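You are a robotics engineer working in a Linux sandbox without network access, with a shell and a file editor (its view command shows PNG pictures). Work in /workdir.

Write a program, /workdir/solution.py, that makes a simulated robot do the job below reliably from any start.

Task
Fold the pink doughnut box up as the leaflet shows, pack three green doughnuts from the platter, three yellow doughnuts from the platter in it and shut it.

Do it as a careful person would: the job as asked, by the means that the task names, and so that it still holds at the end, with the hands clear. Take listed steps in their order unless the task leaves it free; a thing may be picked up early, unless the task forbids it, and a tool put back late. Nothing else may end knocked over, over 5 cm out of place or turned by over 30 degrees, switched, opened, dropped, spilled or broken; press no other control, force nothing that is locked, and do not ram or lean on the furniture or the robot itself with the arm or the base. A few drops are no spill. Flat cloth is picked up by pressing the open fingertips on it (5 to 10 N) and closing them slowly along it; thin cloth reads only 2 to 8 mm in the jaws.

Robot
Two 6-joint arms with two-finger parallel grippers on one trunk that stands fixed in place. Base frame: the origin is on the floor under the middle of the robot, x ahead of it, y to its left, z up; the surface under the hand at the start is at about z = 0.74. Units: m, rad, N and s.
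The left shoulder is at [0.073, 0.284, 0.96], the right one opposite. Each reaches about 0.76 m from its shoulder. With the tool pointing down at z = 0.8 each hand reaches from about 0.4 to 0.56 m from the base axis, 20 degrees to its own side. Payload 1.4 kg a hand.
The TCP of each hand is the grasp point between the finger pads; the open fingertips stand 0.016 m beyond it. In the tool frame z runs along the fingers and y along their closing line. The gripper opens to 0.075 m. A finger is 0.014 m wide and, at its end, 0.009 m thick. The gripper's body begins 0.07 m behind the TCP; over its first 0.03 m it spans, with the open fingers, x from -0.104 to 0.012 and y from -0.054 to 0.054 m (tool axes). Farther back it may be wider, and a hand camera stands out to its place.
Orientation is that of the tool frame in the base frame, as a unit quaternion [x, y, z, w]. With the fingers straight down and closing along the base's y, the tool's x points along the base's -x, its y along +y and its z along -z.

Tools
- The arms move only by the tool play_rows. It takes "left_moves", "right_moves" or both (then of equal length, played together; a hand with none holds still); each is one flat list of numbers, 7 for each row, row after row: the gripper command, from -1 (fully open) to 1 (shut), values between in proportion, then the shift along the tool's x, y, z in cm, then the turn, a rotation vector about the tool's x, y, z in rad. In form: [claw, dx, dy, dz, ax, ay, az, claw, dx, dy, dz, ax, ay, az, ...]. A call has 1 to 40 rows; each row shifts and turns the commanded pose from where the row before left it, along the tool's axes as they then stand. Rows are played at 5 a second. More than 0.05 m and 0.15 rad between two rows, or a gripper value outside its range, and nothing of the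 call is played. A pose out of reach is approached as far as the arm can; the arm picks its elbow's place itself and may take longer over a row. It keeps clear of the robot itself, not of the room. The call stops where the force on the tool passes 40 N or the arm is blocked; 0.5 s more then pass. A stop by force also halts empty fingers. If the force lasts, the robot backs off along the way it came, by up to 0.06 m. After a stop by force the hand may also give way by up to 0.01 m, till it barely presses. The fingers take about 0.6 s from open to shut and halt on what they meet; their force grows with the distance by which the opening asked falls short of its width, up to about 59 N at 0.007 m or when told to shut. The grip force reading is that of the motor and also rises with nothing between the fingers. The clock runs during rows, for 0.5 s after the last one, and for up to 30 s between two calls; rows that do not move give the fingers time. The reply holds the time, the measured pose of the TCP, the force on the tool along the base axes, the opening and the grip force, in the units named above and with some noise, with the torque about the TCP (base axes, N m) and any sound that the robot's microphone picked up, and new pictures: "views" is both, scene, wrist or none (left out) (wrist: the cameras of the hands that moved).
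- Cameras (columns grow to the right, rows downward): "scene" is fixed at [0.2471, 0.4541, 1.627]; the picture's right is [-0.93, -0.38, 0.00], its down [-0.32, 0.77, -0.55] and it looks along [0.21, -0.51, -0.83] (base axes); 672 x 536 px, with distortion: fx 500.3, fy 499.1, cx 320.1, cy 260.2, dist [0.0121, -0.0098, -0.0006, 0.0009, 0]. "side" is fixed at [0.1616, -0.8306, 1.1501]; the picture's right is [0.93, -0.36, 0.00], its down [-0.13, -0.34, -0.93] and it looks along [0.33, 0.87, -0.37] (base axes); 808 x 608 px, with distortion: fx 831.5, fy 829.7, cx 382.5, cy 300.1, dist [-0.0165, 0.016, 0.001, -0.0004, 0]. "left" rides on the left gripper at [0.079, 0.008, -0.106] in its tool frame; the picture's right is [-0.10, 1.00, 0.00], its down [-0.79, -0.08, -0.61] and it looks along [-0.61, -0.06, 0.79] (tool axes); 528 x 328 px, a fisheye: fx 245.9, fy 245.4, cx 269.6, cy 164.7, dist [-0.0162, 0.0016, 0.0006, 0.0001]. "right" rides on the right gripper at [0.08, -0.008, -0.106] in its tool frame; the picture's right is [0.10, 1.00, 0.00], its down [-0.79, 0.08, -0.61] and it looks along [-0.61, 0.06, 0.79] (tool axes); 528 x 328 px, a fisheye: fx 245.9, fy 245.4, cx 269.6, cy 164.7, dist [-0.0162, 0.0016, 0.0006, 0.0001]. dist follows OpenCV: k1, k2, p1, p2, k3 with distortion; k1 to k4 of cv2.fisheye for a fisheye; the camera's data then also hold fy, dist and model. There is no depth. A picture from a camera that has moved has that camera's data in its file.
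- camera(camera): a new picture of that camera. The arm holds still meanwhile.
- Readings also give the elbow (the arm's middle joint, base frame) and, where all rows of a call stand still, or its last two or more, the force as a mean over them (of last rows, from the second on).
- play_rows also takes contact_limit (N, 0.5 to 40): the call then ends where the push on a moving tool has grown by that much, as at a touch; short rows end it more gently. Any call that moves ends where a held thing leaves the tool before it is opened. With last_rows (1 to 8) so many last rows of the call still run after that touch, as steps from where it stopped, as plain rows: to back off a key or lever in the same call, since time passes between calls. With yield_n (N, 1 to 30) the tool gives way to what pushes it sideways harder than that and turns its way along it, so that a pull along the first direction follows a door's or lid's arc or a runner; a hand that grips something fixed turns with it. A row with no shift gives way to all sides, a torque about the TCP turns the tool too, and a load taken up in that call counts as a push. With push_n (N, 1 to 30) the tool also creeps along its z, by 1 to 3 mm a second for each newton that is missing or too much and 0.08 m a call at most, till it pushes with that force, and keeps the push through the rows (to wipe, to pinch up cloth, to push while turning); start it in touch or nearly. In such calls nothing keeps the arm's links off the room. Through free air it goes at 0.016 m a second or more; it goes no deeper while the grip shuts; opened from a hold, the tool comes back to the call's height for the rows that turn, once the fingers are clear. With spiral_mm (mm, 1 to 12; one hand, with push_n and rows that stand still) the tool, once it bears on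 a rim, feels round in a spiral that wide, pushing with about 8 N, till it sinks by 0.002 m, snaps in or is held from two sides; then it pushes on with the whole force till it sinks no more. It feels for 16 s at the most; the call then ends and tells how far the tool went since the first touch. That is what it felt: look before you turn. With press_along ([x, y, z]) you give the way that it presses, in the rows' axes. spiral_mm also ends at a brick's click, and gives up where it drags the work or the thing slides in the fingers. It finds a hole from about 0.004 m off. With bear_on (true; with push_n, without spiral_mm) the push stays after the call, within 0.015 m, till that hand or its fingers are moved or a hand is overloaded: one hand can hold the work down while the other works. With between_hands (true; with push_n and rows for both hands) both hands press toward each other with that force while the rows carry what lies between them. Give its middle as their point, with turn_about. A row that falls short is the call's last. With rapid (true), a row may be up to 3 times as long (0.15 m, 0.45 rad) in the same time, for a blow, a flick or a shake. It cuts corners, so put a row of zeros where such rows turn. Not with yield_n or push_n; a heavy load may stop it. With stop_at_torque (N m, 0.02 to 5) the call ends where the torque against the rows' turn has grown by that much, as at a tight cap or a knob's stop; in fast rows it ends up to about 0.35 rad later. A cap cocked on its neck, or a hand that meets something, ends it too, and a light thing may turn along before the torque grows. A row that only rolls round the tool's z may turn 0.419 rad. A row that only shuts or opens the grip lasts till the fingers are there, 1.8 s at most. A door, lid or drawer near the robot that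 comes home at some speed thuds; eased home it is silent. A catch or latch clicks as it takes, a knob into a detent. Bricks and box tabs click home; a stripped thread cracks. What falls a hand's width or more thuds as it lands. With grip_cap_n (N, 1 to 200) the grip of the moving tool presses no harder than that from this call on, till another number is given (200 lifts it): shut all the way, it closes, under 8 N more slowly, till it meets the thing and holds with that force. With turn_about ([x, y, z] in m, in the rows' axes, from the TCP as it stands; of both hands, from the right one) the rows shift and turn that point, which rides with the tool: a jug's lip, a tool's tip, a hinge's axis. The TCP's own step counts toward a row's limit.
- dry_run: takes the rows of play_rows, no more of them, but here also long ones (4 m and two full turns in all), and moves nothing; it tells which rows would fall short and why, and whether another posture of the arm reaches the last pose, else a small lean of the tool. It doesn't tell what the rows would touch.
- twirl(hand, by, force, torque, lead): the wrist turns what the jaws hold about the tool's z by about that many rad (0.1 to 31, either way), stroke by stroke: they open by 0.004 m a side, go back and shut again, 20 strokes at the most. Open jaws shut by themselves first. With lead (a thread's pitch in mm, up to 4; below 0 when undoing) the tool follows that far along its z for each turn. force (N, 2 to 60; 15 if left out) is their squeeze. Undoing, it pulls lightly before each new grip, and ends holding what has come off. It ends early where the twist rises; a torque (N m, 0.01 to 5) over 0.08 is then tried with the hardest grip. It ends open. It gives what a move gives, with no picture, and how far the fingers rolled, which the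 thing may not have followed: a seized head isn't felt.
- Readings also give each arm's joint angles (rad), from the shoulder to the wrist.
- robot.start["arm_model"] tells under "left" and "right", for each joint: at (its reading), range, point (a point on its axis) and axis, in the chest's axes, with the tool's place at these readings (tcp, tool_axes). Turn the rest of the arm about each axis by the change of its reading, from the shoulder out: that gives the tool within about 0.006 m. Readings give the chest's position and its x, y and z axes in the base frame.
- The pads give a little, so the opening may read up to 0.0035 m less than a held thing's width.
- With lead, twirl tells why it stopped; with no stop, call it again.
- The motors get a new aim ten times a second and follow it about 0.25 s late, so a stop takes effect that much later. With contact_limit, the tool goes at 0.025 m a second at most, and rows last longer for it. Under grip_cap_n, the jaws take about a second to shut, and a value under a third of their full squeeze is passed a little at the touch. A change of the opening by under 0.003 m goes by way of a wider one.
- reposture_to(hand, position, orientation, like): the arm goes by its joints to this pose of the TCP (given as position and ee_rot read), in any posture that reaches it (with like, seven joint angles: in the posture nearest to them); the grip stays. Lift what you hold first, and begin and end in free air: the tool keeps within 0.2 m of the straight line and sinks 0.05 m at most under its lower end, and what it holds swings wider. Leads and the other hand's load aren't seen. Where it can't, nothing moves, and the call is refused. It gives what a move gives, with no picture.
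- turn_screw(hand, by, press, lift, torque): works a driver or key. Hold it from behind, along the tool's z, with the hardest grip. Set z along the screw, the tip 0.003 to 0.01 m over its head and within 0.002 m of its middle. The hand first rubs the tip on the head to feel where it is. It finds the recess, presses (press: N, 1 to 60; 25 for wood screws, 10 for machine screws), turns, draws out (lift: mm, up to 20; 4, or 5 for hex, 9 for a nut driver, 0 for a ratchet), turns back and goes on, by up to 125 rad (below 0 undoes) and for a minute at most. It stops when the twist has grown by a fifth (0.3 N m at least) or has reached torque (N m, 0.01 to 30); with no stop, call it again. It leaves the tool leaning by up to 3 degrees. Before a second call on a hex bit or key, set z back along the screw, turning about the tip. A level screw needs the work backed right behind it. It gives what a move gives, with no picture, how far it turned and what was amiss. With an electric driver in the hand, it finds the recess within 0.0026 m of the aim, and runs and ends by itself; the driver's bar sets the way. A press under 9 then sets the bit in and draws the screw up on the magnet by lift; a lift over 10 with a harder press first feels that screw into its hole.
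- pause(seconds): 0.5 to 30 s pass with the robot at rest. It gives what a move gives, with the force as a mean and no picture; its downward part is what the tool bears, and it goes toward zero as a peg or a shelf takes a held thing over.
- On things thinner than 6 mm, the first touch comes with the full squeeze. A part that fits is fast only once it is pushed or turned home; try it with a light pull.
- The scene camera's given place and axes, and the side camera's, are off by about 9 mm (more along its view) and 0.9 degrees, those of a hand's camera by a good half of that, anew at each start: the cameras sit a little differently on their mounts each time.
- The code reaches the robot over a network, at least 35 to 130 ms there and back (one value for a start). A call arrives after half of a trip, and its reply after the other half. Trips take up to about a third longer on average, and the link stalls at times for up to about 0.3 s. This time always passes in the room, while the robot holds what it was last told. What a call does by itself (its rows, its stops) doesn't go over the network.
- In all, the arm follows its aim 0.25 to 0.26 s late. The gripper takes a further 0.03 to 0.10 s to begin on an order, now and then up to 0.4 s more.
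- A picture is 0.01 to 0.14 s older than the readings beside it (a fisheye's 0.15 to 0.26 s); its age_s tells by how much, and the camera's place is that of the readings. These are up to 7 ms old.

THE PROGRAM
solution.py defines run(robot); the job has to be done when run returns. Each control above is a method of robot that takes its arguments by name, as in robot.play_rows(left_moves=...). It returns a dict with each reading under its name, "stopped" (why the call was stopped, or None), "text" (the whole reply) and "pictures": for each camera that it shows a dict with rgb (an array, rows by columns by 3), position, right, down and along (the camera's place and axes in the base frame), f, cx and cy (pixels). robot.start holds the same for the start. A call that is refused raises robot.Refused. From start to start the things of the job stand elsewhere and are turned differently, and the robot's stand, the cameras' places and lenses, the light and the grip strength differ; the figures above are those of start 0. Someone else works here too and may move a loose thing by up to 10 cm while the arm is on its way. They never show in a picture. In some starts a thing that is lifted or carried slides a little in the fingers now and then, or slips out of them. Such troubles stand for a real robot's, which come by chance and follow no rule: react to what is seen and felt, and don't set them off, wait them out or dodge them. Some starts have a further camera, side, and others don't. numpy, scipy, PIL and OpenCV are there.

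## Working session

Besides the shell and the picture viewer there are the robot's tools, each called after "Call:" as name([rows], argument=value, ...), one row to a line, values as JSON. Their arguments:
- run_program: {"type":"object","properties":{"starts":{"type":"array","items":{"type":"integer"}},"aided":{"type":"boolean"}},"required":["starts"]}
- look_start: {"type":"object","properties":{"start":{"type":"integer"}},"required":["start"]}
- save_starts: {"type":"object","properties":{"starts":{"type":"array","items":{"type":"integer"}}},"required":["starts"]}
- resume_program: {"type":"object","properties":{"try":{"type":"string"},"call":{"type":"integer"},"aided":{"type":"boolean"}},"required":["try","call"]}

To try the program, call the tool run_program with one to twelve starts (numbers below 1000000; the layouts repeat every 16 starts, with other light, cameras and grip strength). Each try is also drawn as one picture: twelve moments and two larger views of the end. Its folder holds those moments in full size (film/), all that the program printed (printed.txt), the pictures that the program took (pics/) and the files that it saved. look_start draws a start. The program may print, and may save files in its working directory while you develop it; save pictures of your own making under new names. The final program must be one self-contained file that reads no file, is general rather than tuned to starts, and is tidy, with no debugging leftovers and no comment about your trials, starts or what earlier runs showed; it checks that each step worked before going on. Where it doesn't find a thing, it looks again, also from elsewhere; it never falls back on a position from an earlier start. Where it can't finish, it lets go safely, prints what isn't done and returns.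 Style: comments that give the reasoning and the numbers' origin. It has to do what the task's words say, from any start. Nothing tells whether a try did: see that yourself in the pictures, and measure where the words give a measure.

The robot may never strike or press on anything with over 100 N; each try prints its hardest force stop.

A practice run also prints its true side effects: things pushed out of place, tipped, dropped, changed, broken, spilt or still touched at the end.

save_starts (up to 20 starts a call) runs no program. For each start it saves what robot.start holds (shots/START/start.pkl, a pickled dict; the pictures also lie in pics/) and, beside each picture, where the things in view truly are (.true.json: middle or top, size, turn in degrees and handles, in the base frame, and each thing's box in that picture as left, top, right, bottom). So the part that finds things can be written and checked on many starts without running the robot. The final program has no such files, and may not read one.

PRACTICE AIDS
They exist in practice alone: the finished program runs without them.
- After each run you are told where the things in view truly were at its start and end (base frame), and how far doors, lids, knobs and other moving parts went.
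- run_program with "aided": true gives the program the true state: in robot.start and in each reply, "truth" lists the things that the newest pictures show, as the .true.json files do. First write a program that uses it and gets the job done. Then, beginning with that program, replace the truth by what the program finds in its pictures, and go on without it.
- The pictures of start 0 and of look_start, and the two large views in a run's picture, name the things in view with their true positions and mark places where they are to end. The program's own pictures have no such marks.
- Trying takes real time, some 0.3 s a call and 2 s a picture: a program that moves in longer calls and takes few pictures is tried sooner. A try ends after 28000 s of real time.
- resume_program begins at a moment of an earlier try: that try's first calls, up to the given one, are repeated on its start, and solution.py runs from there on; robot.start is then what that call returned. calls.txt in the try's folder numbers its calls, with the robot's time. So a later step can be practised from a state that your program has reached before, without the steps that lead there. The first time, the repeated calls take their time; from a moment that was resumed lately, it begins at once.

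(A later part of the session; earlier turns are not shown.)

```bash
cd /workdir; cat src/d_arm.py src/e_room.py src/f_rig.py
```

```text
# ----------------------------------------------------------------------------- the arms

JOINTS = [0, 1, 3, 4, 5, 6]  # the third reading is a dummy
# N m per rad of lag, and the lag (rad) that dry friction leaves, both measured by pressing on the table.
STIFFNESS = np.array([80.0, 80, 80, 10, 10, 10])
FRICTION = np.array([0.004, 0.013, 0.011, 0.008, 0.007, 0.006])
OPEN = 0.075
BODY = np.array([(x, y, -0.07) for x in (-0.104, 0.012) for y in (-0.054, 0.054)])  # the gripper body's corners, as given
# What calibration may find, as typical value and spread: 6 zero offsets of the joints (rad),
# their give under load (rad per N m), and shift and turn of the camera on its mount.
TYPICAL = np.r_[np.zeros(6), 0, 0.0015, 0.0005, 0.005, 0.005, 0, np.zeros(6)]
SPREAD = np.r_[[0.04] * 6, 1e-5, 0.0006, 0.0006, 0.003, 0.003, 1e-5, [0.004] * 3, [0.006] * 3]


def hand_points(width):
    """Points of the fingers and the camera in the tool's frame, as measured on pictures of the other hand.
    A finger's outer flank flares by 22 degrees; its edge on the camera's side is straight, the other runs out in a fin."""
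    points = [(x, y, -0.09) for x in (0.06, 0.1) for y in (-0.025, 0.025)]
    for s in np.arange(0, 0.072, 0.004):
        thick, fin = np.clip(0.002 + 0.4 * s, 0.009, 0.026), -np.interp(s, (0, 0.046, 0.071), (0.007, 0.04, 0.1))
        section = ((0.007, 0), (0.007, thick), (-0.007, thick), (fin, 0.009), (fin, 0), (fin / 2, 0))
        points += [(x, side * (width / 2 + y), 0.016 - s) for x, y in section for side in (-1, 1)]
    return np.array(points)


class Step:
    """A pose for the tool, with the opening to ask for and a force (N) to exert at a point, in the world's axes."""

    def __init__(self, T, width=None, force=(0, 0, 0), point=None):
        self.T, self.width = T, width
        force = np.asarray(force, float)
        lever = np.zeros(3) if point is None else point - T[:3, 3]
        self.wrench = np.r_[force, np.cross(lever, force)]

    def moved(self, M):
        step = Step(M @ self.T, self.width)
        step.wrench = (self.wrench.reshape(2, 3) @ M[:3, :3].T).ravel()
        return step


class Arm:
    def __init__(self, hand, start):
        self.hand = hand
        model, chest = start["arm_model"][hand], np.array(start["chest position"])
        self.zero, self.range = np.array(model["at"])[JOINTS], np.array(model["range"])[JOINTS]
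        self.points, self.axes = np.array(model["point"])[JOINTS] + chest, unit(np.array(model["axis"])[JOINTS])
        U, _, V = np.linalg.svd(np.array(model["tool_axes"]).T)
        self.home = pose(np.array(model["tcp"]) + chest, U @ V)
        self.mount = inv(self.home) @ View(start["pictures"][hand]).T
        self.fitted = TYPICAL.copy()
        self.asked, self.adrift = OPEN, False
        self.read(start)
        self.restart()

    def read(self, reply):
        self.q = np.array(reply[self.hand + "_joint angles"])[JOINTS]
        self.width = reply[self.hand + "_grip_width"]

    def restart(self):
        """After a stop the robot commands the pose that the arm has."""
        self.aim, self.command = self.q.copy(), self.q.copy()
        self.lead, self.wrench = np.zeros(6), np.zeros(6)

    def chain(self, q):
        """Tool pose, and a point and the axis of each joint, as the motors reckon them."""
        T, points, axes = np.eye(4), np.empty((6, 3)), np.empty((6, 3))
        for i in range(6):
            points[i], axes[i] = T[:3, :3] @ self.points[i] + T[:3, 3], T[:3, :3] @ self.axes[i]
            T = T @ turn_about(self.points[i], self.axes[i], q[i] - self.zero[i])
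        return T @ self.home, points, axes

    def torques(self, q, wrench):
        T, points, axes = self.chain(q)
        return np.cross(axes, T[:3, 3] - points) @ wrench[:3] + axes @ wrench[3:]

    def weight(self, q):
        """Gravity's torque on the joints, from rough masses of the links (kg)."""
        T, P, A = self.chain(q)
        centres = np.array([(P[1] + P[2]) / 2, (P[2] + P[3]) / 2, (P[3] + P[4]) / 2, P[5], P[5] + 0.05 * T[:3, 2]])
        masses = np.triu(np.ones((6, 5)), -1) * [1.2, 1.0, 0.45, 0.4, 0.7]
        moments = masses @ centres - masses.sum(1)[:, None] * P
        return -9.81 * (moments[:, 1] * A[:, 0] - moments[:, 0] * A[:, 1])

    def error(self, q, wrench=np.zeros(6), fitted=None):
        """What the joints' true angles differ by from their readings."""
        fitted = self.fitted if fitted is None else fitted
        return fitted[:6] + fitted[6:12] * (self.weight(q) - self.torques(q, wrench))

    def pose(self, q=None):
        """Where the tool truly is now, or would be at the readings q."""
        q = self.q if q is None else q
        return self.chain(q + self.error(q, self.wrench))[0]

    def camera(self, q):
        return self.pose(q) @ self.mount @ nudge(self.fitted[12:])

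    def solve(self, T, q=None, wrench=np.zeros(6)):
        """Readings at which the tool truly has the pose T, and the miss (m) left by the joints' limits."""
        q = self.guess(T) if q is None else q
        low, high = self.range[:, 0] + 0.02, self.range[:, 1] - 0.02
        for i in range(25):
            if i < 3 or i % 4 == 0:
                error = self.error(q, wrench)
            now, points, axes = self.chain(q + error)
            miss = np.r_[T[:3, 3] - now[:3, 3], 0.2 * rotvec(T[:3, :3] @ now[:3, :3].T)]
            if np.linalg.norm(miss) < 5e-5:
                break
            J = np.r_[np.cross(axes, now[:3, 3] - points).T, 0.2 * axes.T]
            change = np.linalg.solve(J.T @ J + 1e-4 * np.eye(6), J.T @ miss)
            J[:, ((q <= low) & (change < 0)) | ((q >= high) & (change > 0))] = 0
            change = np.linalg.solve(J.T @ J + 1e-4 * np.eye(6), J.T @ miss)
            q = np.clip(q + change * min(1, 0.4 / (np.abs(change).max() + 1e-9)), low, high)
        return q, np.linalg.norm(miss)

    def margin(self, steps):
        """The least room (rad) that the joints have left along the steps; below -0.005 if a pose is out of reach.
        The robot keeps the gripper's body out of x < 0.172, so coming near that counts as little room too."""
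        q, least = None, 0.25
        for step in steps:
            q, miss = self.solve(step.T, q, step.wrench)
            command = q + self.torques(q, step.wrench) / STIFFNESS
            room = min((command - self.range[:, 0]).min(), (self.range[:, 1] - command).min())
            clear = apply(self.chain(command)[0], BODY)[:, 0].min() - 0.172
            least = min(least, room if miss < 0.0005 else -miss, max(20 * clear, 0.1 * clear))
        return least

    def choose(self, options, plan):
        """The option whose steps, plan(option), suit the arm best (the first of equals), and its margin."""
        margins = [self.margin(plan(option)) for option in options]
        return options[int(np.argmax(margins))], max(margins)

    def guess(self, T):
        """An elbow-up posture that faces the pose, to start the solver from."""
        heading = np.arctan2(*(T[:3, 3] - 0.15 * T[:3, 2] - self.points[0])[1::-1])
        q = np.array([-heading, 0.7, 1.2, 1.1, np.pi / 2, 0.0])
        level = self.chain(q)[0]
        q[5] = np.clip(np.arctan2(level[:3, 1] @ T[:3, 0], level[:3, 0] @ T[:3, 0]) * (self.axes[5] @ self.home[:3, 2]),
                       *self.range[5])
        return q

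    def row(self, q, wrench):
        """The row that leads the joints to q. They are springs with friction, so the command runs ahead."""
        self.lead = np.clip(self.lead + 3 * (q - self.aim), -FRICTION, FRICTION)
        command = q + self.lead + self.torques(q, wrench) / STIFFNESS
        command = np.clip(command, self.range[:, 0] + 0.004, self.range[:, 1] - 0.004)
        rows, before = [], self.chain(self.command)[0]
        after = self.chain(command)[0]
        change = inv(before) @ after
        count = int(max(np.linalg.norm(change[:3, 3]) / 0.049, np.linalg.norm(rotvec(change[:3, :3])) / 0.148)) + 1
        for k in range(count):
            change = inv(blend(before, after, k / count)) @ blend(before, after, (k + 1) / count)
            rows.append([1 - 2 * self.asked / OPEN, *(100 * change[:3, 3]), *rotvec(change[:3, :3])])
        self.aim, self.command, self.wrench = q, command, wrench
        return rows

    def rows_to(self, q):
        """Rows for a move through free air, straight in the joints, so that none meets its limit."""
        begin, A, B = self.aim, self.chain(self.aim)[0], self.chain(q)[0]
        count = int(max(np.linalg.norm(A[:3, 3] - B[:3, 3]) / 0.035, np.linalg.norm(rotvec(A[:3, :3].T @ B[:3, :3])) / 0.12,
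                        np.abs(q - begin).max() / 0.14)) + 1
        return [r for k in range(count) for r in self.row(begin + (q - begin) * (k + 1) / count, np.zeros(6))]

    def rows_along(self, steps, pace):
        """Rows through the steps in straight lines, `pace` metres a row."""
        rows, A = [], self.pose(self.aim)
        for step in steps:
            before = self.wrench
            count = int(max(np.linalg.norm(step.T[:3, 3] - A[:3, 3]) / pace, np.linalg.norm(step.wrench - before) / 5,
                            np.linalg.norm(rotvec(A[:3, :3].T @ step.T[:3, :3])) / 0.12)) + 1
            # The opening changes in one go, since a change under 3 mm would loosen the jaws on the way.
            if step.width is not None:
                self.asked = float(np.clip(step.width, 0, OPEN))
            for k in range(1, count + 1):
                wrench = before + (step.wrench - before) * k / count
                rows += self.row(self.solve(blend(A, step.T, k / count), self.aim, wrench)[0], wrench)
            A = step.T
        return rows

    def holds_card(self):
        """Shut on the card, the jaws read 2 to 3 mm; shut on nothing, 0.1."""
        return 0.0008 < self.width < 0.007

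    def holds_doughnut(self):
        return self.asked == 0 and self.width > 0.04

    def tips(self):
        return apply(self.pose(), (0, 0, 0.015))


# ----------------------------------------------------------------------------- the table

# Half the platter's length and width, and the same between the middles of the doughnuts on it, measured on pictures.
RIM, ROWS = np.array([0.122, 0.082]), np.array([0.078, 0.039])


class Room:
    """The free part of the table: from its edge at x = front to the leaflet at x = back, left of the platter."""

    def __init__(self, views, box):
        cell = 0.004
        xs, ys = np.arange(0.1, 0.85, cell), np.arange(0.08, 0.62, cell)
        ground = np.stack([*np.meshgrid(xs, ys, indexing="ij"), np.full((len(xs), len(ys)), box.z)], -1)
        seen, brink, marked = np.zeros((3, len(xs), len(ys)))
        for view in views:
            clear = np.zeros(view.light.shape, np.uint8)
            cv2.circle(clear, tuple(view.centre.astype(int).tolist()), int(view.focal[0]), 1, -1)
            hand = view.project(hand_points(view.width + 0.01)[4:], view.arm.mount)
            hand = np.r_[hand, hand + (0, len(clear)), hand - (0, 12)]
            cv2.fillConvexPoly(clear, cv2.convexHull(hand.astype(np.int32)), 0)
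            uv = view.project(ground)
            valid = view.sample(cv2.erode(clear, np.ones((9, 9), np.uint8)).astype(float), uv) > 0.99
            # Print and rims are sharp; shadows and the table's grain are not.
            contrast = np.abs(view.light / (cv2.GaussianBlur(view.light, (0, 0), 3) + 1) - 1)
            seen += valid
            # At the table's edge the dark floor gives way to the top, at the same x in every picture.
            light = view.sample(view.light, uv)
            brink[1:-1] += valid[2:] & valid[:-2] & (light[2:] > 1.5 * light[:-2]) & (light[:-2] < 1.5 * view.dark)
            marked += valid * view.sample(cv2.blur(np.float32(contrast > 0.08), (5, 5)), uv)
        bare = box.clearance(ground) > 0.012
        taken = (cv2.blur(marked * bare / np.maximum(seen, 1), (3, 9)) > 0.06) & (xs[:, None] > box.place[0] + 0.1)
        backs = [xs[column].min() for column in taken.T if column.any()]
        votes = brink.sum(1) * (xs < box.place[0] - 0.1)
        # The robot's stand has edges too, but nearer ones.
        self.front = float(xs[votes > 0.6 * votes.max()].max()) if votes.max() > 40 else None
        self.back = float(np.percentile(backs + [xs[-1]] * (len(ys) - len(backs)), 8))
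        self.platter = None

    def add_platter(self, doughnuts):
        """The platter lies evenly round its two rows of three."""
        places = np.array([d.place[:2] for d in doughnuts])
        along = np.linalg.svd(places - places.mean(0))[2][0]
        self.platter = on_table(*places.mean(0), np.arctan2(along[1], along[0]))

    def inside_rim(self, P):
        """How far points lie inside the platter's rim; below 0 outside it."""
        return (RIM - np.abs(apply(inv(self.platter), P)[..., :2])).min(-1)

    def platter_y(self, half=RIM):
        """How far towards the box the platter reaches, or a rectangle of those half sides on it."""
        return self.platter[1, 3] + np.abs(self.platter[1, :2]) @ half


# ----------------------------------------------------------------------------- the robot as a whole

class Rig:
    """Both arms with their cameras, and what is known of the box, the doughnuts and the table."""

    def __init__(self, robot):
        self.robot, self.reply = robot, robot.start
        self.left, self.right = Arm("left", robot.start), Arm("right", robot.start)
        self.box = self.room = None
        self.locked = set()  # creases that other panels hold fast
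        self.doughnuts, self.failed_grips, self.clicks = [], [], 0
        self.slipped_at = None  # the row in which the last stop came, if that was for a slip

    # ---- moving

    def take(self, reply):
        self.reply = reply
        self.left.read(reply)
        self.right.read(reply)
        self.clicks += sum(line.count("click") for line in reply["text"].splitlines() if line.startswith("heard"))

    def send(self, rows, rest=0, picture=False, **options):
        """Play rows (per arm), then stand still for `rest` rows. True if all of them were played."""
        # The arm swings out for a second, and a hand camera's picture is a quarter of a second old.
        count = max(len(r) for r in rows.values()) + max(rest, 5 * picture)
        for arm, own in rows.items():
            own += [[1 - 2 * arm.asked / OPEN] + [0] * 6] * (count - len(own))
        for first in range(0, count, 40):
            moves = {arm.hand + "_moves": [float(x) for row in own[first:first + 40] for x in row] for arm, own in rows.items()}
            self.take(self.robot.play_rows(**moves, views="wrist" if picture and first + 40 >= count else "none", **options))
            text, stopped = self.reply["text"], self.reply["stopped"]
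            if stopped or "as far as the arm can" in text:
                # A stop resets the commands of both arms, so one that was holding the box down has to press anew.
                halted = (self.left, self.right) if stopped else tuple(rows)
                pressing = {arm: (arm.aim, arm.wrench) for arm in halted if arm not in rows and arm.wrench.any()}
                for arm in halted:
                    arm.restart()
                    arm.adrift = True
                for arm, push in pressing.items():
                    self.send({arm: arm.row(*push)})
                row = re.search(r"row (\d+).*left the tool", text)
                self.slipped_at = row and first + int(row.group(1))
                return False
        return True

    def resync(self, arm):
        """Rows are relative, and a stop leaves the command known only roughly: in free air, name it outright.
        There the arm ends within a centimetre of its aim, so a wider miss also means that the command has shifted."""
        if arm.adrift or gap(arm.pose(), arm.pose(arm.aim)) > 0.016:
            T = arm.chain(arm.command)[0]
            try:
                self.take(self.robot.reposture_to(hand=arm.hand, position=T[:3, 3].tolist(), like=np.insert(arm.q, 2, 0).tolist(),
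                                                  orientation=Rotation.from_matrix(T[:3, :3]).as_quat().tolist()))
            except self.robot.Refused:
                return
            arm.aim, arm.lead, arm.adrift = arm.q.copy(), np.zeros(6), False

    def move(self, arm, steps, pace=0.012, **options):
        return self.send({arm: arm.rows_along(steps, pace)}, **options)

    def squeeze(self, arm, steps, pace=0.012, **options):
        """Like move, for card that is meant to give way between the jaws. The robot takes that for a slip, so go on."""
        for _ in range(6):
            parts = [arm.rows_along([step], pace) for step in steps]
            if self.send({arm: sum(parts, [])}, **options):
                return True
            if not self.slipped_at:
                break
            steps = steps[min(np.searchsorted(np.cumsum([len(part) for part in parts]), self.slipped_at), len(steps) - 1):]
        return False

    def goto(self, arm, step, **options):
        """Through free air to the step's pose, over whatever of the box is in the way."""
        self.resync(arm)
        arm.asked = step.width
        A, B = arm.pose(arm.aim), step.T
        way = [arm.solve(B)[0]]
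        if self.box is not None and gap(A, pose((*B[:2, 3], A[2, 3]), B[:3, :3])) > 0.045:
            edges = self.box.edge_points()
            passed = np.linalg.norm(edges[:, None, :2] - np.linspace(A[:2, 3], B[:2, 3], 12), axis=-1).min(1) < 0.11
            top = max(self.box.z + 0.11, edges[passed, 2].max(initial=0) + 0.05)
            way = [arm.solve(pose((*T[:2, 3], top), T[:3, :3]), q)[0] for T, q in ((A, arm.aim), (B, way[0])) if T[2, 3] < top - 0.01] + way
        return self.send({arm: [row for q in way for row in arm.rows_to(q)]}, **options)

    def park(self, arm):
        """Out of the other arm's way, and clear of the box and the platter."""
        spot = (0.27, 0.47, 0.97) if arm is self.left else (0.27, -0.34, 0.94)
        if np.linalg.norm(arm.tips() - spot) > 0.04:
            self.goto(arm, Step(placed(spot, hand_down(0)), OPEN))

    def approach(self, arm, step):
        """Go to a stroke's first step and look from there."""
        before = self.box
        if not self.goto(arm, step, picture=True):
            raise Again
        stayed = self.look(arm)
        if gap(before.T, self.box.T) > 0.025 or not (stayed or self.goto(arm, step)):
            raise Again

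    def withdraw(self, arm, steps, finished=True, **options):
        """Play a stroke's way out; from its nearest step, if the stroke was not finished."""
        first = 0 if finished else int(np.argmin([gap(arm.pose(), step.T) for step in steps]))
        if not self.move(arm, steps[first:], pace=0.02, picture=True, **options):
            self.let_go(arm)

    def let_go(self, arm):
        """Loosen the jaws, draw the fingers back and lift them."""
        T = arm.pose()
        back = T @ pose((0, 0, -0.03))
        self.move(arm, [Step(T, min(OPEN, arm.width + 0.015))], rest=3, grip_cap_n=200)
        self.move(arm, [Step(back), Step(pose(0.06 * UP) @ back)])

    # ---- looking

    def view(self, arm):
        """A hand camera's picture, with the camera where calibration puts it."""
        if arm.hand not in (self.reply.get("pictures") or {}):
            self.reply = dict(self.reply, **self.robot.camera(camera=arm.hand))
        view = View(self.reply["pictures"][arm.hand])
        view.T, view.arm, view.q, view.width = arm.camera(arm.q), arm, arm.q.copy(), arm.width
        return view

    def lookout(self, arm, spot, turn=0.0, height=0.14):
        """A step that puts the hand over the spot, or as near to that as the arm reaches with ease.
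        The camera then sees clear of the fingers from 0.08 m before the spot to as far beyond it, and widely to both sides."""
        base = arm.points[0, :2]
        heading = np.degrees(np.arctan2(*(spot[:2] - base)[::-1]))
        p = base + unit(spot[:2] - base) * np.clip(np.linalg.norm(spot[:2] - base), 0.27, 0.48)
        width = arm.asked if arm.holds_doughnut() else OPEN
        return Step(placed((*p, max(spot[2], self.box.z) + height), hand_down(heading + turn)), width)

    def look(self, arm, ranges=(), drift=0.015, instead=None):
        """Find the box anew, and measure the creases in `ranges` (name: bounds of its angle); `instead` holds angles
        that it may have sprung to. True if that worked from where the hand is, False if it had to look from elsewhere."""
        ranges = dict(ranges)
        loose = {name: 8 if "ear" in name else 4 for name, a in self.box.angle.items() if abs(a) > 3 and name not in self.locked}
        panel = next(iter(ranges), "bottom")
        spot = apply(self.box.frames()[panel], PANELS[panel].outline.mean(0))
        for other in (None, (0, 0.12), (70, 0.14), (-70, 0.14), (0, 0.21)):
            if other:
                self.goto(arm, self.lookout(arm, spot, *other), picture=True)
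            view = self.view(arm)
            box, share, doubt = follow(view, self.box, loose, ranges, drift)
            if instead and share < 0.7:
                sprung = follow(view, self.box.copy(angles=instead), {**loose, **dict.fromkeys(instead, 12)}, ranges, drift)
                box, share, doubt = max((box, share, doubt), sprung, key=lambda found: found[1])
            # Close up, a few edges may fit in a wrong place too: a big jump needs a good fit, or a view from farther off.
            sure = share > (0.5 if other or gap(box.T, self.box.T) < 0.025 else 0.75)
            if sure and all(doubt[name] < 5 for name in ranges):
                self.shift_box(box)
                return not other
        raise Failed("the box could not be made out")

    def shift_box(self, box):
        """What lies in the box has gone along with it."""
        for doughnut in packed(self):
            doughnut.place = apply(self.box.motion(box.place), doughnut.place)
        self.box = box

    def see_doughnuts(self, view):
        """Bring the list of doughnuts up to date: one that should show in this picture but doesn't has gone."""
        found, eye = find_doughnuts(view, self.box.z + MIDDLE), view.T[:3, 3]
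        turns = np.arange(0, 360, 30)
        for known in self.doughnuts:
            ring = known.place + 0.02 * np.c_[cos(turns), sin(turns), 0 * turns] + 0.008 * UP
            shows = (view.sample(view.light, view.project(ring)) > view.dark).all()
            shows &= (first_hit(self.box.frames(), eye, unit(ring - eye)) > np.linalg.norm(ring - eye, axis=1)).all()
            shows &= np.linalg.norm((known.place - eye)[:2]) < eye[2] - known.place[2]
            if not shows and all(np.linalg.norm(d.place - known.place) > 0.04 for d in found):
                found.append(known)
        self.doughnuts = found

    # ---- calibration

    def calibrate(self):
        """Find the blank and use it as a target: its outline tells where a hand camera truly is.
        Returns the pictures taken, or None if they disagree, as when the blank was moved meanwhile."""
        left, right = self.left, self.right
        self.box, self.sightings = None, []
        self.send({left: left.rows_to(left.solve(placed((0.27, 0.3, 0.94), hand_down(0)))[0]),
                   right: right.rows_to(right.solve(placed((0.27, -0.34, 0.94), hand_down(0)))[0])})
        for y in (0.2, 0.35, 0.05):
            self.goto(left, Step(placed((0.27, y, 0.95), hand_down(0)), OPEN), picture=True)
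            view = self.view(left)
            place, match = search_box(view, Box((0.4, 0.2, 0)), np.radians(np.arange(-180, 180, 4)))
            if match > 0.4:
                self.box = Box(place)
                if self.sight(view):
                    break
        else:
            return None
        # Heading of the camera, distance and height of the fingertips from the spot looked at, lean and its heading.
        for arm, plan in ((left, ((60, 0.10, 0.15, 20, 120), (100, 0.12, 0.10, 0, 0), (10, 0.05, 0.08, 30, 0),
                                  (-50, 0.10, 0.14, 25, -120), (-85, 0.14, 0.10, 0, 0), (-20, -0.03, 0.12, 10, 30))),
                          (right, ((70, 0.27, 0.17, 5, 40), (110, 0.20, 0.10, 30, 130), (50, 0.20, 0.12, 30, 10),
                                   (90, 0.16, 0.08, 10, 50)))):
            for heading, distance, height, lean, towards in plan:
                spot = apply(self.box.T, (0, 0.06 if arm is left else 0, height))
                p = spot - distance * np.array([cos(heading), sin(heading), 0])
                offset = p[:2] - arm.points[0, :2]
                p[:2] = arm.points[0, :2] + unit(offset) * np.clip(np.linalg.norm(offset), 0.24, 0.46)
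                p[0] = np.clip(p[0], 0.27, self.box.place[0] + 0.06)
                self.goto(arm, Step(placed(p, hand_down(heading, lean, towards)), OPEN), picture=True)
                self.sight(self.view(arm))
            self.park(arm)
        views = [sighting[0] for sighting, misfit in zip(self.sightings, self.misfits) if misfit < 3]
        if sum(v.arm is left for v in views) < 5 or sum(v.arm is right for v in views) < 3:
            return None
        for view in views:
            view.T = view.arm.camera(view.q)
        return views

    def sight(self, view):
        """Add a picture of the flat blank to the calibration and fit that anew."""
        T, doubt, share = locate_camera(view, self.box)
        if share < 0.6:
            trial = self.box.copy(search_box(view, self.box, self.box.place[2] + np.radians(np.arange(-48, 49, 4)))[0])
            T, doubt, share = locate_camera(view, trial)
            T = self.box.T @ inv(trial.T) @ T
        if share < 0.6:
            return False
        arm = view.arm
        tips = np.array([(0.0059, side * (view.width / 2 + 0.0016), 0.0149) for side in (-1, 1)])  # their visible ends
        seen = view.fingertips(view.project(tips, arm.mount))
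        # The arm model itself is good to about a millimetre and 0.2 degrees.
        weight = np.linalg.cholesky(np.linalg.inv(doubt + np.diag([0.0007] * 3 + [0.003] * 3) ** 2)).T
        self.sightings.append((view, inv(self.box.T) @ T, weight, arm.weight(view.q), tips, seen))
        arms = (self.left, self.right)

        def misfit(x):
            fitted = {a: TYPICAL + SPREAD * x[4 + 18 * k:22 + 18 * k] for k, a in enumerate(arms)}
            blank, out = on_table(*x[:3], TABLE + 0.003 * x[3]), [x[3:]]
            for v, measured, w, load, ends, pixels in self.sightings:
                f = fitted[v.arm]
                mount = v.arm.mount @ nudge(f[12:])
                off = inv(blank @ measured) @ v.arm.chain(v.q + f[:6] + f[6:12] * load)[0] @ mount
                out += [w @ np.r_[off[:3, 3], rotvec(off[:3, :3])], np.nan_to_num(v.project(ends, mount) - pixels).ravel() / 0.7]
            return np.concatenate(out)

        x = np.r_[self.box.place, (self.box.z - TABLE) / 0.003, np.concatenate([(a.fitted - TYPICAL) / SPREAD for a in arms])]
        for softness in (100, 10, 3, 2):
            r, J = jacobian(misfit, x)
            w = 1 / (1 + (r / softness) ** 2)
            x = x - np.linalg.solve(J.T @ (J * w[:, None]), J.T @ (w * r))
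        self.box.place, self.box.z = x[:3], TABLE + 0.003 * x[3]
        for k, a in enumerate(arms):
            a.fitted = TYPICAL + SPREAD * x[4 + 18 * k:22 + 18 * k]
        self.misfits = np.sqrt((misfit(x)[37:].reshape(-1, 10)[:, :6] ** 2).mean(1))
        return True
```

```bash
cd /workdir; cat src/g_flap.py; cat dev/dbg.py
```

```text
# ----------------------------------------------------------------------------- folding a flap that lies on the table
# A crease springs back fully from up to 14.5 degrees. Bent farther and held for some seconds, it keeps 0.645 of the
# rest, so a panel that is to stand by itself must be bent to about 150 degrees. Bending takes 0.28 N m on the short
# creases and 0.42 N m on the long ones, far more than the blank's weight holds down: each stroke presses on the table too.

YIELD = 14.5


def kept(top):
    return 0.645 * (top - YIELD)


class Crease:
    """A hinge as seen along its axis, at one spot: `out` points along the unfolded panel, `up` to where it folds."""

    def __init__(self, box, name, along=0.0, side=1):
        panel = PANELS[name]
        frame = box.frames()[panel.parent]
        self.angle, self.length, self.side = box.angle[name], panel.length, side
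        self.origin = apply(frame, panel.hinge + along * panel.axis)
        self.out, self.up, self.axis = (frame[:3, :3] @ v for v in (panel.out, UP, panel.axis))

    def point(self, out, up):
        return self.origin + out * self.out + up * self.up

    def turned(self, angle, along, off=0.0):
        """The point of the panel, folded by `angle`, that lies `along` from the hinge and `off` over its middle."""
        return self.point(along * cos(angle) - off * sin(angle), along * sin(angle) + off * cos(angle))

    def hand(self, roll):
        """Jaws across the hinge; a positive roll raises the outer finger. `side` tells which finger that is."""
        y = self.side * self.out
        return rot(np.radians(roll) * self.axis) @ np.array([np.cross(y, -self.up), y, -self.up]).T

    def by_inner(self, p, roll, width):
        return placed(p, self.hand(roll), (0, -self.side * width / 2, 0.015))

    def by_outer(self, p, roll, width, depth=0.0):
        return placed(p, self.hand(roll), (0, self.side * width / 2, 0.015 - depth))


def pitched(T, point, degrees):
    """The pose leaned about the jaws' closing line."""
    return turn_about(point, T[:3, 1], np.radians(degrees)) @ T


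def pick(arm, options, plan):
    option, margin = arm.choose(options, plan)
    if margin < -0.005:
        raise Failed("a stroke is out of reach")
    return option


def pinch_steps(c, pitch, press, error=np.zeros(3)):
    """The inner finger presses the card down behind the hinge, the outer one squeezes the cut edge,
    and the hand rolls about the inner tip, so that friction lifts the edge to 44 degrees."""
    start = max(0, c.angle)
    rise, run = c.length * sin(start), c.length * cos(start)
    inset = min(0.021, 0.069 - run) - error @ c.out

    def step(inset, roll, width, force, ask, at, push=0.0, lift=0.0):
        p = c.point(-inset, CARD / 2 + lift + max(0, 0.007 * sin(roll))) + error - (error @ c.out) * c.out
        # Leaning a little puts the pads' corners on the card, which hold best.
        T = pose(0.007 * sin(pitch) * UP) @ pitched(c.by_inner(p, roll, width), p, pitch)
        return Step(T, ask, -force * c.up - push * c.out, p + at * c.out)

    wide, width = min(OPEN, inset + run + 0.008), inset + run - 0.002
    down = [step(inset, -2.5, wide, force, wide, wide / 2, lift=lift) for force, lift in ((0, 0.06), (0, 0.008), (3, 0), (8, 0))]
    grab = [step(inset, -2.5, wide, force, wide, wide / 2) for force in (press / 2 + 4, press - 2, press)]
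    grab.append(step(width - run, -2.5, width, press, 0, 0.4 * width))
    lift = []
    for angle in np.arange(start + 4, 45, 4):
        width -= 0.0005
        height, span = c.length * sin(angle) - CARD, np.hypot(width, rise)
        inset = np.sqrt(span ** 2 - height ** 2) - c.length * cos(angle)
        roll = np.degrees(np.arcsin(height / span) - np.arctan2(rise, width))
        late = np.interp(angle, (24, 44), (0, 1))
        force, moment = press * (1 - 0.15 * late), 0.4 * min(1, (angle - start) / 15) * (1 - 0.4 * late)
        lift.append(step(inset, roll, width, force, 0, -0.004 - moment / force, 3 * cos(roll) ** 4 * (1 - late)))
    wide = min(OPEN, width + 0.02)
    away = [step(inset, roll, wide, 4, wide, 0), step(inset, 0.7 * roll, wide, 0, wide, 0, lift=0.02),
            step(inset + 0.02, 0, wide, 0, wide, 0, lift=0.075),
            step(0.14, 0, wide, 0, wide, 0, lift=0.075)]  # only a slanting view shows how high the edge stays
    return down, grab, lift, away


def shortfall(rig, name):
    """How far the flat blank has to be slid before that flap can be got at."""
    c = Crease(rig.box, name)
    # The outer finger needs the table under it, and the hand must keep clear of the robot's body.
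    outwards = max(rig.room.front + 0.005 - c.point(0.069, 0)[0], 0.265 - c.point(0.026, 0)[0])

    def plan(side):
        down, _, lift, _ = pinch_steps(Crease(Box(rig.box.place + shift, rig.box.z), name, 0, side), 9, 18)
        return [down[-1], lift[-1]]

    # Where the left arm is at full stretch, the blank comes to the left, and nearer if it may.
    for left in np.arange(0, 0.25, 0.02):
        shift = np.array([max(outwards, -left), left, 0])
        if rig.left.choose((1, -1), plan)[1] > 0.12:
            break
    return shift


def pinch(rig, name, k, along=0.0):
    """Lift a flat flap's edge enough to get a finger under it. Friction barely does it, so each try differs a little."""
    arm = rig.left
    shift, pitch, press = ((0, 9, 18), (0, 12, 18), (0.015, 9, 19), (-0.015, 12, 17), (0, 6, 19))[k % 5]

    def plan(side, **more):
        return pinch_steps(Crease(rig.box, name, along + shift, side), pitch, press, **more)

    side = pick(arm, (1, -1) if k % 4 < 2 else (-1, 1), lambda side: [plan(side)[0][-1], plan(side)[2][-1]])
    rig.approach(arm, plan(side)[0][0])
    down = plan(side)[0]
    done = rig.move(arm, down[:2], pace=0.02) and rig.move(arm, down[2:], pace=0.005)
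    # Friction holds the tips where they landed, so go on from there.
    _, grab, lift, away = plan(side, error=(arm.tips() - apply(down[-1].T, (0, 0, 0.015))) * done)
    done = done and rig.move(arm, grab, pace=0.02, rest=2, grip_cap_n=11) and rig.move(arm, lift[:1], pace=0.02)
    done = done and rig.move(arm, lift[1:], pace=0.02, rest=8, grip_cap_n=18)
    if done:
        rig.withdraw(arm, away, grip_cap_n=200)
    else:
        rig.let_go(arm)
    rig.look(arm, {name: (0, 30)})


def fold_steps(c, top, via, drag, to, inside):
    """The jaws close on a flap whose edge is up, which raises it to 90 degrees, and the hand rolls on with it to `top`.
    The box rides along: by the motion `via` first, then by `drag` towards the robot, and in the end it is left at `to`.
    The table bears the hand's push `inside` the hinge."""
    roll = -3 if c.angle < 30 else 0
    depth = min(0.018, c.length * sin(c.angle) - (0 if c.angle < 22 else 0.004))  # of the edge up the outer finger
    force = 0.28 / inside

    def step(angle, roll, width, ask, force=0.0, moment=0.28, off=(0, 0)):
        p = c.turned(angle, c.length, -CARD / 2) + off[0] * c.out + off[1] * c.up
        return Step(c.by_outer(p, roll, width, depth), ask, -force * c.up, c.point(-moment / max(force, 1), 0))

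    def clamped(angle, force, moment):
        shift = pose((-drag * np.interp(angle, (96, top - 8), (0, 1)), 0, 0))
        return step(angle, angle - 90, CARD, 0, force, moment).moved(shift @ via)

    width = min(0.062, (CARD + depth * cos(c.angle - roll)) / sin(c.angle - roll))
    wide = min(OPEN, width + 0.016)
    close = [step(c.angle, roll, wide, wide, off=(0.008, 0.06)), step(c.angle, roll, wide, wide, off=(0.008, 0.004)),
             step(c.angle, roll, wide, wide, force * (c.angle < 22), 0, (0.008, 0))]
    for w in np.linspace(width, CARD, max(1, int((width - CARD) / 0.0033)) + 1):
        angle = roll + np.degrees(np.arctan2(depth, w) + np.arcsin(min(1, CARD / np.hypot(w, depth))))
        # Ask for just so much less as gives the squeeze that bends the crease (8400 N a metre).
        close.append(step(angle, roll, w, max(0, w - min(0.007, 0.55 / np.hypot(w, depth) / 8400)), force))
    close[-1].width = 0
    # Past 138 degrees a side's ears meet the blank, which takes more.
    bend = [clamped(a, force, 0.28 + 0.005 * max(0, a - 138)) for a in np.linspace(90, top, 2 + int((top - 90) / 5))]
    rest = kept(top) + 2
    away = [clamped(a, force / 2, 0.1) for a in np.linspace(top, max(rest, 88), 2 + int((top - 88) / 6))[1:]]
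    away += [s.moved(to) for s in (step(max(rest, 88), max(rest, 88) - 90, CARD, 0), step(rest, 0, 0.03, 0.03, off=(0.013, 0.002)),
                                   step(rest, 0, 0.03, 0.03, off=(0.013, 0.07)))]
    return close, bend, away


def fold(rig, name, top, via=None, to=None, along=0.0):
    arm = rig.left
    # An edge that is barely up gives the jaws too little to hold while they bend: the first stroke only raises it.
    if rig.box.angle[name] < 27:
        top, via, to = 90, None, None

    def plan(side, drag):
        box = rig.box
        c, there = Crease(box, name, along, side), box.motion(box.place if via is None else via)
        overhang = rig.room.front + 0.02 - (apply(there, c.origin)[0] - drag)
        return fold_steps(c, top, there, drag, box.motion(box.place if to is None else to), max(0.08, overhang))

    # Rolled towards the robot, the wrist only reaches close to it: there the box has to come along.
    for drag in np.arange(0, 0.2, 0.01):
        side, margin = arm.choose((1, -1), lambda side: plan(side, drag)[0][2:3] + plan(side, drag)[1][::-3][::-1])
        if margin > 0.05:
            break
    else:
        raise Failed(f"the {name} is out of reach")
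    rig.approach(arm, plan(side, drag)[0][0])
    close, bend, away = plan(side, drag)
    if rig.move(arm, close[1:3]) and rig.squeeze(arm, close[3:], pace=0.02, rest=1) and arm.holds_card():
        rig.withdraw(arm, away, rig.move(arm, bend, pace=0.02, rest=40))
        # Pressed on the blank, a side's ears are bent back a little.
        ears = {ear: -15 for ear in HINGES if PANELS[ear].parent == name and top > 138}
        rig.box = rig.box.copy(to, {name: kept(top), **ears})
    else:
        rig.let_go(arm)
    rig.look(arm, {name: (0, 100)})


def slide(rig, shift):
    """Drag the flat blank under the open fingertips, which grip it better (0.6) than the table does (0.35)."""
    def plan(option):
        R, p = hand_down(rig.box.yaw + option[0]), apply(rig.box.T, (0, option[1], CARD))
        press, pull = -6 * UP, 2.3 * unit(shift)
        end = 1.3 * shift + 0.008 * unit(shift)  # the tips creep over the card as well
        way = ((0.07 * UP, 0 * UP), (0.008 * UP, 0 * UP), (0, press), (0, press + pull), (end, press + pull), (end, press),
               (end + 0.004 * UP, 0 * UP), (end + 0.07 * UP, 0 * UP))
        return [Step(placed(p + d, R), 0.06, force, p + d) for d, force in way]

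    # At the blank's centre of weight, or else on the lid, which is nearer to the arm.
    option = pick(rig.left, [(yaw, y) for y in (0.05, 0.17) for yaw in (0, 90, -90)], plan)
    rig.approach(rig.left, plan(option)[0])
    steps = plan(option)
    rig.withdraw(rig.left, steps[-2:], rig.move(rig.left, steps[1:-2]))
    rig.box.place[:2] += shift[:2]
    rig.look(rig.left)


def carry(rig, place, tolerance=0.015, by=None):
    """Pull the box to that place by a side that stands; this also sets that side upright."""
    arm, goal = rig.left, on_table(*place, rig.box.z)

    def plan(option):
        name, side = option
        c, there = Crease(rig.box, name, 0, side), rig.box.motion(place)
        leans = 0.04 * cos(c.angle)

        def step(ask, out=0.0, up=0.0):
            return Step(placed(c.point(out, c.length - 0.022 + up), c.hand(0)), ask)

        return ([step(0.04, leans, 0.06), step(0.04, leans), step(0, leans), step(0, leans / 2), step(0)],
                [step(0, up=0.002), step(0, up=0.002).moved(there), step(0).moved(there)],
                [s.moved(there) for s in (step(0.04, leans / 2), step(0.04, leans), step(0.04, leans, 0.06))])

    def attempt(_):
        # Upright and nearer than 0.27 m, the hand would come too close to the robot's body.
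        options = [(name, side) for name in ([by] if by else ["far side", "near side"]) for side in (1, -1)
                   if rig.box.angle[name] > 60 and min(part[0].T[0, 3] for part in plan((name, side))) > 0.27]
        if not options:
            return slide(rig, goal[:3, 3] - rig.box.T[:3, 3])
        option = pick(arm, options, lambda option: [part[-1] for part in plan(option)])
        rig.approach(arm, plan(option)[0][0])
        take, pull, away = plan(option)
        if rig.move(arm, take[1:], rest=1) and arm.holds_card() and rig.move(arm, pull):
            rig.withdraw(arm, away)
            rig.shift_box(rig.box.copy(place))
            righted.append(option[0])
        else:
            rig.let_go(arm)
        rig.look(arm)

    righted = [None]
    until(lambda: gap(rig.box.T, goal) < tolerance * (1 + 0.5 * (len(righted) - 1)) and by in righted, attempt, 5,
          "the box could not be moved to where it is worked on")


# ===== development layer =====
import pickle,os,time,traceback
np.set_printoptions(precision=3,suppress=True,linewidth=170)
NAMES={'left side':'near side','right side':'far side','left front ear':'near front ear','right front ear':'far front ear','left back ear':'near back ear','right back ear':'far back ear','left lid wing':'near wing','right lid wing':'far wing'}
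FRONT=[.312,.192,.2,.16,.244,.19,.18,.2,.244,.192,.244,.148,.2,.194,.256,.3];BACK=[.692,.564,.584,.555,.624,.56,.564,.556,.612,.568,.64,.512,.572,.556,.616,.66]
OVERRIDE=True;DUMP=True;PEEK=set()
def start_no(): return int(os.getcwd().split('start')[-1])
def ini(n): return ''.join(w[0] for w in n.split()) if n!='lid' else 'lid'
def mm(v): return str((np.array(v)*1e3).round().astype(int).tolist()).replace(' ','')
def say(*a):
    with open('log.txt','a') as f: print(*a,file=f)
def truth(reply):
    out={}
    for t in reply.get('truth',[]):
        n=t['name'].replace('pink doughnut box ','');n=NAMES.get(n,n)
        if 'now' in t: out[n]=t['now']
        if n=='pink doughnut box': out['box']=np.r_[t['centre'][:2],np.radians(t['yaw'])]
        if n in('green doughnut','yellow doughnut'): out.setdefault('nuts',[]).append((n[0],np.array(t['centre']),t['tilt']))
    return out
def force(a):
    T,points,axes=a.chain(a.q);doubt=np.array([0.5,1.2,1.2,0.08,0.08,0.07]);J=np.cross(axes,apply(T,(0,0,0.015))-points)
    return np.linalg.lstsq(J/doubt[:,None],(a.q-a.command)*STIFFNESS/doubt,rcond=None)[0]
def news(g,t):
    o=''
    for k,v in t.items():
        if k not in('box','nuts') and abs(v-g.last.get(k,0))>1.5: o+=f' {ini(k)}={v:.0f}';g.last[k]=v
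    return o
def log(g,tag,a):
    B=inv(g.box.T);T=B@a.pose();D=B@a.pose(a.aim);tip=apply(T,(0,0,0.015));t=truth(g.reply)
    o=f"    {g.robot.n} {tag} {a.hand[0]}{mm(tip)} e{mm(tip-apply(D,(0,0,0.015)))} F{mm(B[:3,:3]@force(a)/1e3)} w{a.width*1e3:.1f}"
    if 'box' in t and hasattr(g,'bias'): o+=f" box{mm(t['box']+g.bias-g.box.place)}"
    if tag=='latch' and 'wall top' in t: o+=f" ask{a.asked*1e3:.1f} sq{g.reply[a.hand+'_grasp_force']:.0f} {t.get('front wall',0):.1f}/{t['wall top']:.1f}/{t.get('inner wall',0):.1f}";news(g,t)
    say(o+news(g,t))
class Spy:
    def __init__(s,robot,n=0): s.r=robot;s.n=n;s.start=robot.start;s.Refused=robot.Refused;s.clock=0
    def __getattr__(s,k):
        f=getattr(s.r,k)
        def call(**kw):
            try: r=f(**kw)
            except s.Refused as e: say('  REFUSED',s.n,k,str(e)[:150]);raise
            s.n+=1;s.clock=r.get('clock',s.clock)
            for l in r['text'].split('\n'):
                if l and not l.startswith(('stops so','clock','left_','right_','chest','head','left joints allow','right joints allow','camera','picture','taken')): say('  TXT',s.n,l[:170 if 'reach' in l else 65].replace('the force on the tool passed its limit at','').replace('(the readings are from after','').replace('the commanded pose is now',''))
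            return r
        return call
G=globals();STACK=[]
_follow=follow
def follow(view,box,loose,ranges,drift):
    g=G['RIG'];b,sh,d=_follow(view,box,loose,ranges,drift);t=truth(g.reply);o='';bad=False
    if DUMP: pickle.dump(dict(pic=dict(g.reply['pictures'][view.arm.hand],rgb=cv2.imencode('.png',view.rgb)[1]),T=view.T,place=box.place,z=box.z,angle=box.angle,loose=loose,ranges=ranges,drift=drift,truth=t,bias=getattr(g,'bias',0),hand=view.arm.hand,width=view.width,mount=view.arm.mount),open(f'look{g.robot.n:03d}.pkl','wb'))
    if 'box' in t and hasattr(g,'bias'):
        e=b.place-t['box']-g.bias
        if np.linalg.norm(e[:2])>0.006 or abs(e[2])>0.025: o+=' off'+mm(e)
        if OVERRIDE and (np.linalg.norm(e[:2])>0.013 or abs(e[2])>0.06): b.place=t['box']+g.bias;bad=True
    for n in b.angle:
        if n in t and n not in g.locked and (abs(b.angle[n]-t[n])>(2.5 if n in ranges else 6)):
            o+=f' {ini(n)}{b.angle[n]:.0f}/{t[n]:.0f}'
            if OVERRIDE and abs(b.angle[n]-t[n])>(6 if n in ranges else 25) and not (STACK[-1:]==['roll'] and ranges): b.angle[n]=t[n];bad=True
    if o or sh<0.6 or any(d[n]>3 for n in ranges): say(f'    look {g.robot.n} {sh:.2f}'+o+''.join(f' d{ini(n)}={d[n]:.0f}' for n in ranges if d[n]>2)+(' OVERRIDE' if bad else ''))
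    g.seen=getattr(g,'seen','')+news(g,t)
    return b,sh,d
def traced(name):
    f=G[name]
    def call(g,*a,**k):
        STACK.append(name);n=g.robot.n;g.seen='';o=''
        try: return f(g,*a,**k)
        except Exception as e: o=' '+type(e).__name__;raise
        finally:
            STACK.pop();who=[x for x in a if isinstance(x,str)];seen=g.seen;g.seen=''
            if g.robot.n>n: say(f"  {n} {name} {' '.join(f'{ini(x)}>{g.box.angle[x]:.0f}' for x in who)}{o} at{mm(g.box.place)}{seen}")
    G[name]=call
for _n in('pinch','fold','slide','carry','twist','tilt','roll','seat','latch','lift_back','raise_back','shut','pack_one'): traced(_n)
_move=Rig.move
def move(g,arm,steps,pace=0.012,**k):
    peek=bool(STACK) and STACK[-1] in PEEK and 'truth' in g.robot.start
    ok=_move(g,arm,steps,pace,**k)
    if peek and k.get('rest',0)>0: g.reply=dict(g.reply,**g.robot.camera(camera=arm.hand))
    if peek and k.get('rest',0)>0 or not ok: log(g,STACK[-1] if STACK else '',arm)
    return ok
Rig.move=move
_squeeze=Rig.squeeze
def squeeze(g,arm,steps,pace=0.012,**k):
    peek=bool(STACK) and STACK[-1] in PEEK and 'truth' in g.robot.start
    ok=_squeeze(g,arm,steps,pace,**k)
    if peek and k.get('rest',0)>0: g.reply=dict(g.reply,**g.robot.camera(camera=arm.hand))
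    if peek and k.get('rest',0)>0 or not ok: log(g,STACK[-1] if STACK else '',arm)
    return ok
Rig.squeeze=squeeze
_holds=Arm.holds_card
def holds_card(a):
    if not _holds(a):
        g=G['RIG'];sq=g.reply[a.hand+'_grasp_force']
        if 'truth' in g.robot.start: g.reply=dict(g.reply,**g.robot.camera(camera=a.hand))
        log(g,f'no card sq{sq:.0f}',a)
    return _holds(a)
Arm.holds_card=holds_card
_see=Rig.see_doughnuts
def see(g,view,*a):
    _see(g,view,*a);t=truth(g.reply).get('nuts',[]);B=inv(g.box.T)
    if DUMP: pickle.dump(dict(pic=dict(g.reply['pictures'][view.arm.hand],rgb=cv2.imencode('.png',view.rgb)[1]),T=view.T,z=g.box.z,truth=t),open(f'nuts{g.robot.n:03d}.pkl','wb'))
    tb=truth(g.reply).get('box')
    say(f'    nuts {g.robot.n} {len(g.doughnuts)} in',*[d.colour[0]+mm(apply(B,d.place)[:2]) for d in packed(g)],'true',*[] if tb is None else [c+mm(p)+(f't{k}' if k>3 else '') for c,p,k in[(c,apply(inv(on_table(*tb,0.74)),p),k) for c,p,k in t] if abs(p[1])<0.08])
Rig.see_doughnuts=see
_room=Room.__init__
def room(s,views,box):
    g=G['RIG'];t=truth(g.robot.start);n=start_no()%16
    if DUMP: pickle.dump(dict(views=[dict(rgb=cv2.imencode('.png',v.rgb)[1],T=v.T,focal=v.focal,centre=v.centre,dist=v.dist,width=v.width,mount=v.arm.mount) for v in views],place=box.place,z=box.z),open('room.pkl','wb'))
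    t=truth(g.reply) or t
    _room(s,views,box)
    say(f'  room {s.front:.3f}/{FRONT[n]} {s.back:.3f}/{BACK[n]} misfits',g.misfits.round(1),f'z{box.z:.4f}')
Room.__init__=room
_sight=Rig.sight
def sight(g,view):
    ok=_sight(g,view);t=truth(g.reply)
    if 'box' in t: g.bias=g.box.place-t['box']
    return ok
Rig.sight=sight
def save(g,k):
    plain=lambda o:dict(o.__dict__)
    pickle.dump(dict(n=g.robot.n,left=plain(g.left),right=plain(g.right),box=plain(g.box),room=plain(g.room),nuts=[plain(d) for d in g.doughnuts],rest={k:v for k,v in g.__dict__.items() if k not in('left','right','box','room','doughnuts','robot','reply','sightings','all')}),open(f'state{k}.pkl','wb'))
def make(cls,d): o=cls.__new__(cls);o.__dict__.update(d);return o
def restore(robot,run,k):
    d=pickle.load(open(f'/workdir/runs/{run}/state{k}.pkl','rb'));g=make(Rig,d['rest']);g.robot=Spy(robot,d['n']);g.reply=dict(robot.start,pictures={})
    g.left,g.right,g.box,g.room,g.doughnuts=make(Arm,d['left']),make(Arm,d['right']),make(Box,d['box']),make(Room,d['room']),[make(Doughnut,x) for x in d['nuts']]
    if robot.start.get('left_joint angles'): g.left.read(robot.start);g.right.read(robot.start)
    return g
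def drive(robot,first=0,last=99,run=None):
    if run is None: g=Rig(Spy(robot));g.last={}
    else:
        g=restore(robot,run,first-1);t={}
        for a in(g.left,g.right): a.adrift=True;g.resync(a)
        for cam in('scene','right','left'): t.update(truth(g.robot.camera(camera=cam)))
        if 'box' in t: g.box.place=t['box']+g.bias
        g.box.angle.update({n:t[n] for n in g.box.angle if n in t and n not in g.locked});say('state',mm(g.box.place),{ini(n):round(t[n]) for n in g.box.angle if abs(t.get(n,0))>2})
    G['RIG']=g
    for k,(name,step) in list(enumerate(STEPS))[first:last+1]:
        try: carry_out(g,step)
        except Exception as e:
            say('FAILED',k,name,repr(e),'' if isinstance(e,Failed) else traceback.format_exc()[-600:]);print('FAILED',k,repr(e));return g
        save(g,k);say(f'DONE {k} {step.__name__} call {g.robot.n} t{g.robot.clock:.0f} cpu{time.process_time():.0f}')
    g.park(g.right);g.park(g.left);print('ALL DONE');return g
_off=hands_off
def hands_off(g): say('  SECOND GO',traceback.format_exc().strip().split('\n')[-1]);_off(g)
_resync=Rig.resync
def resync(g,arm):
    e=gap(arm.pose(),arm.pose(arm.aim));G.setdefault('GAPS',[]).append(e)
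    if e>0.012 and not arm.adrift: say(f'    gap {g.robot.n} {arm.hand} {e*1e3:.0f}',STACK)
    _resync(g,arm)
Rig.resync=resync
```

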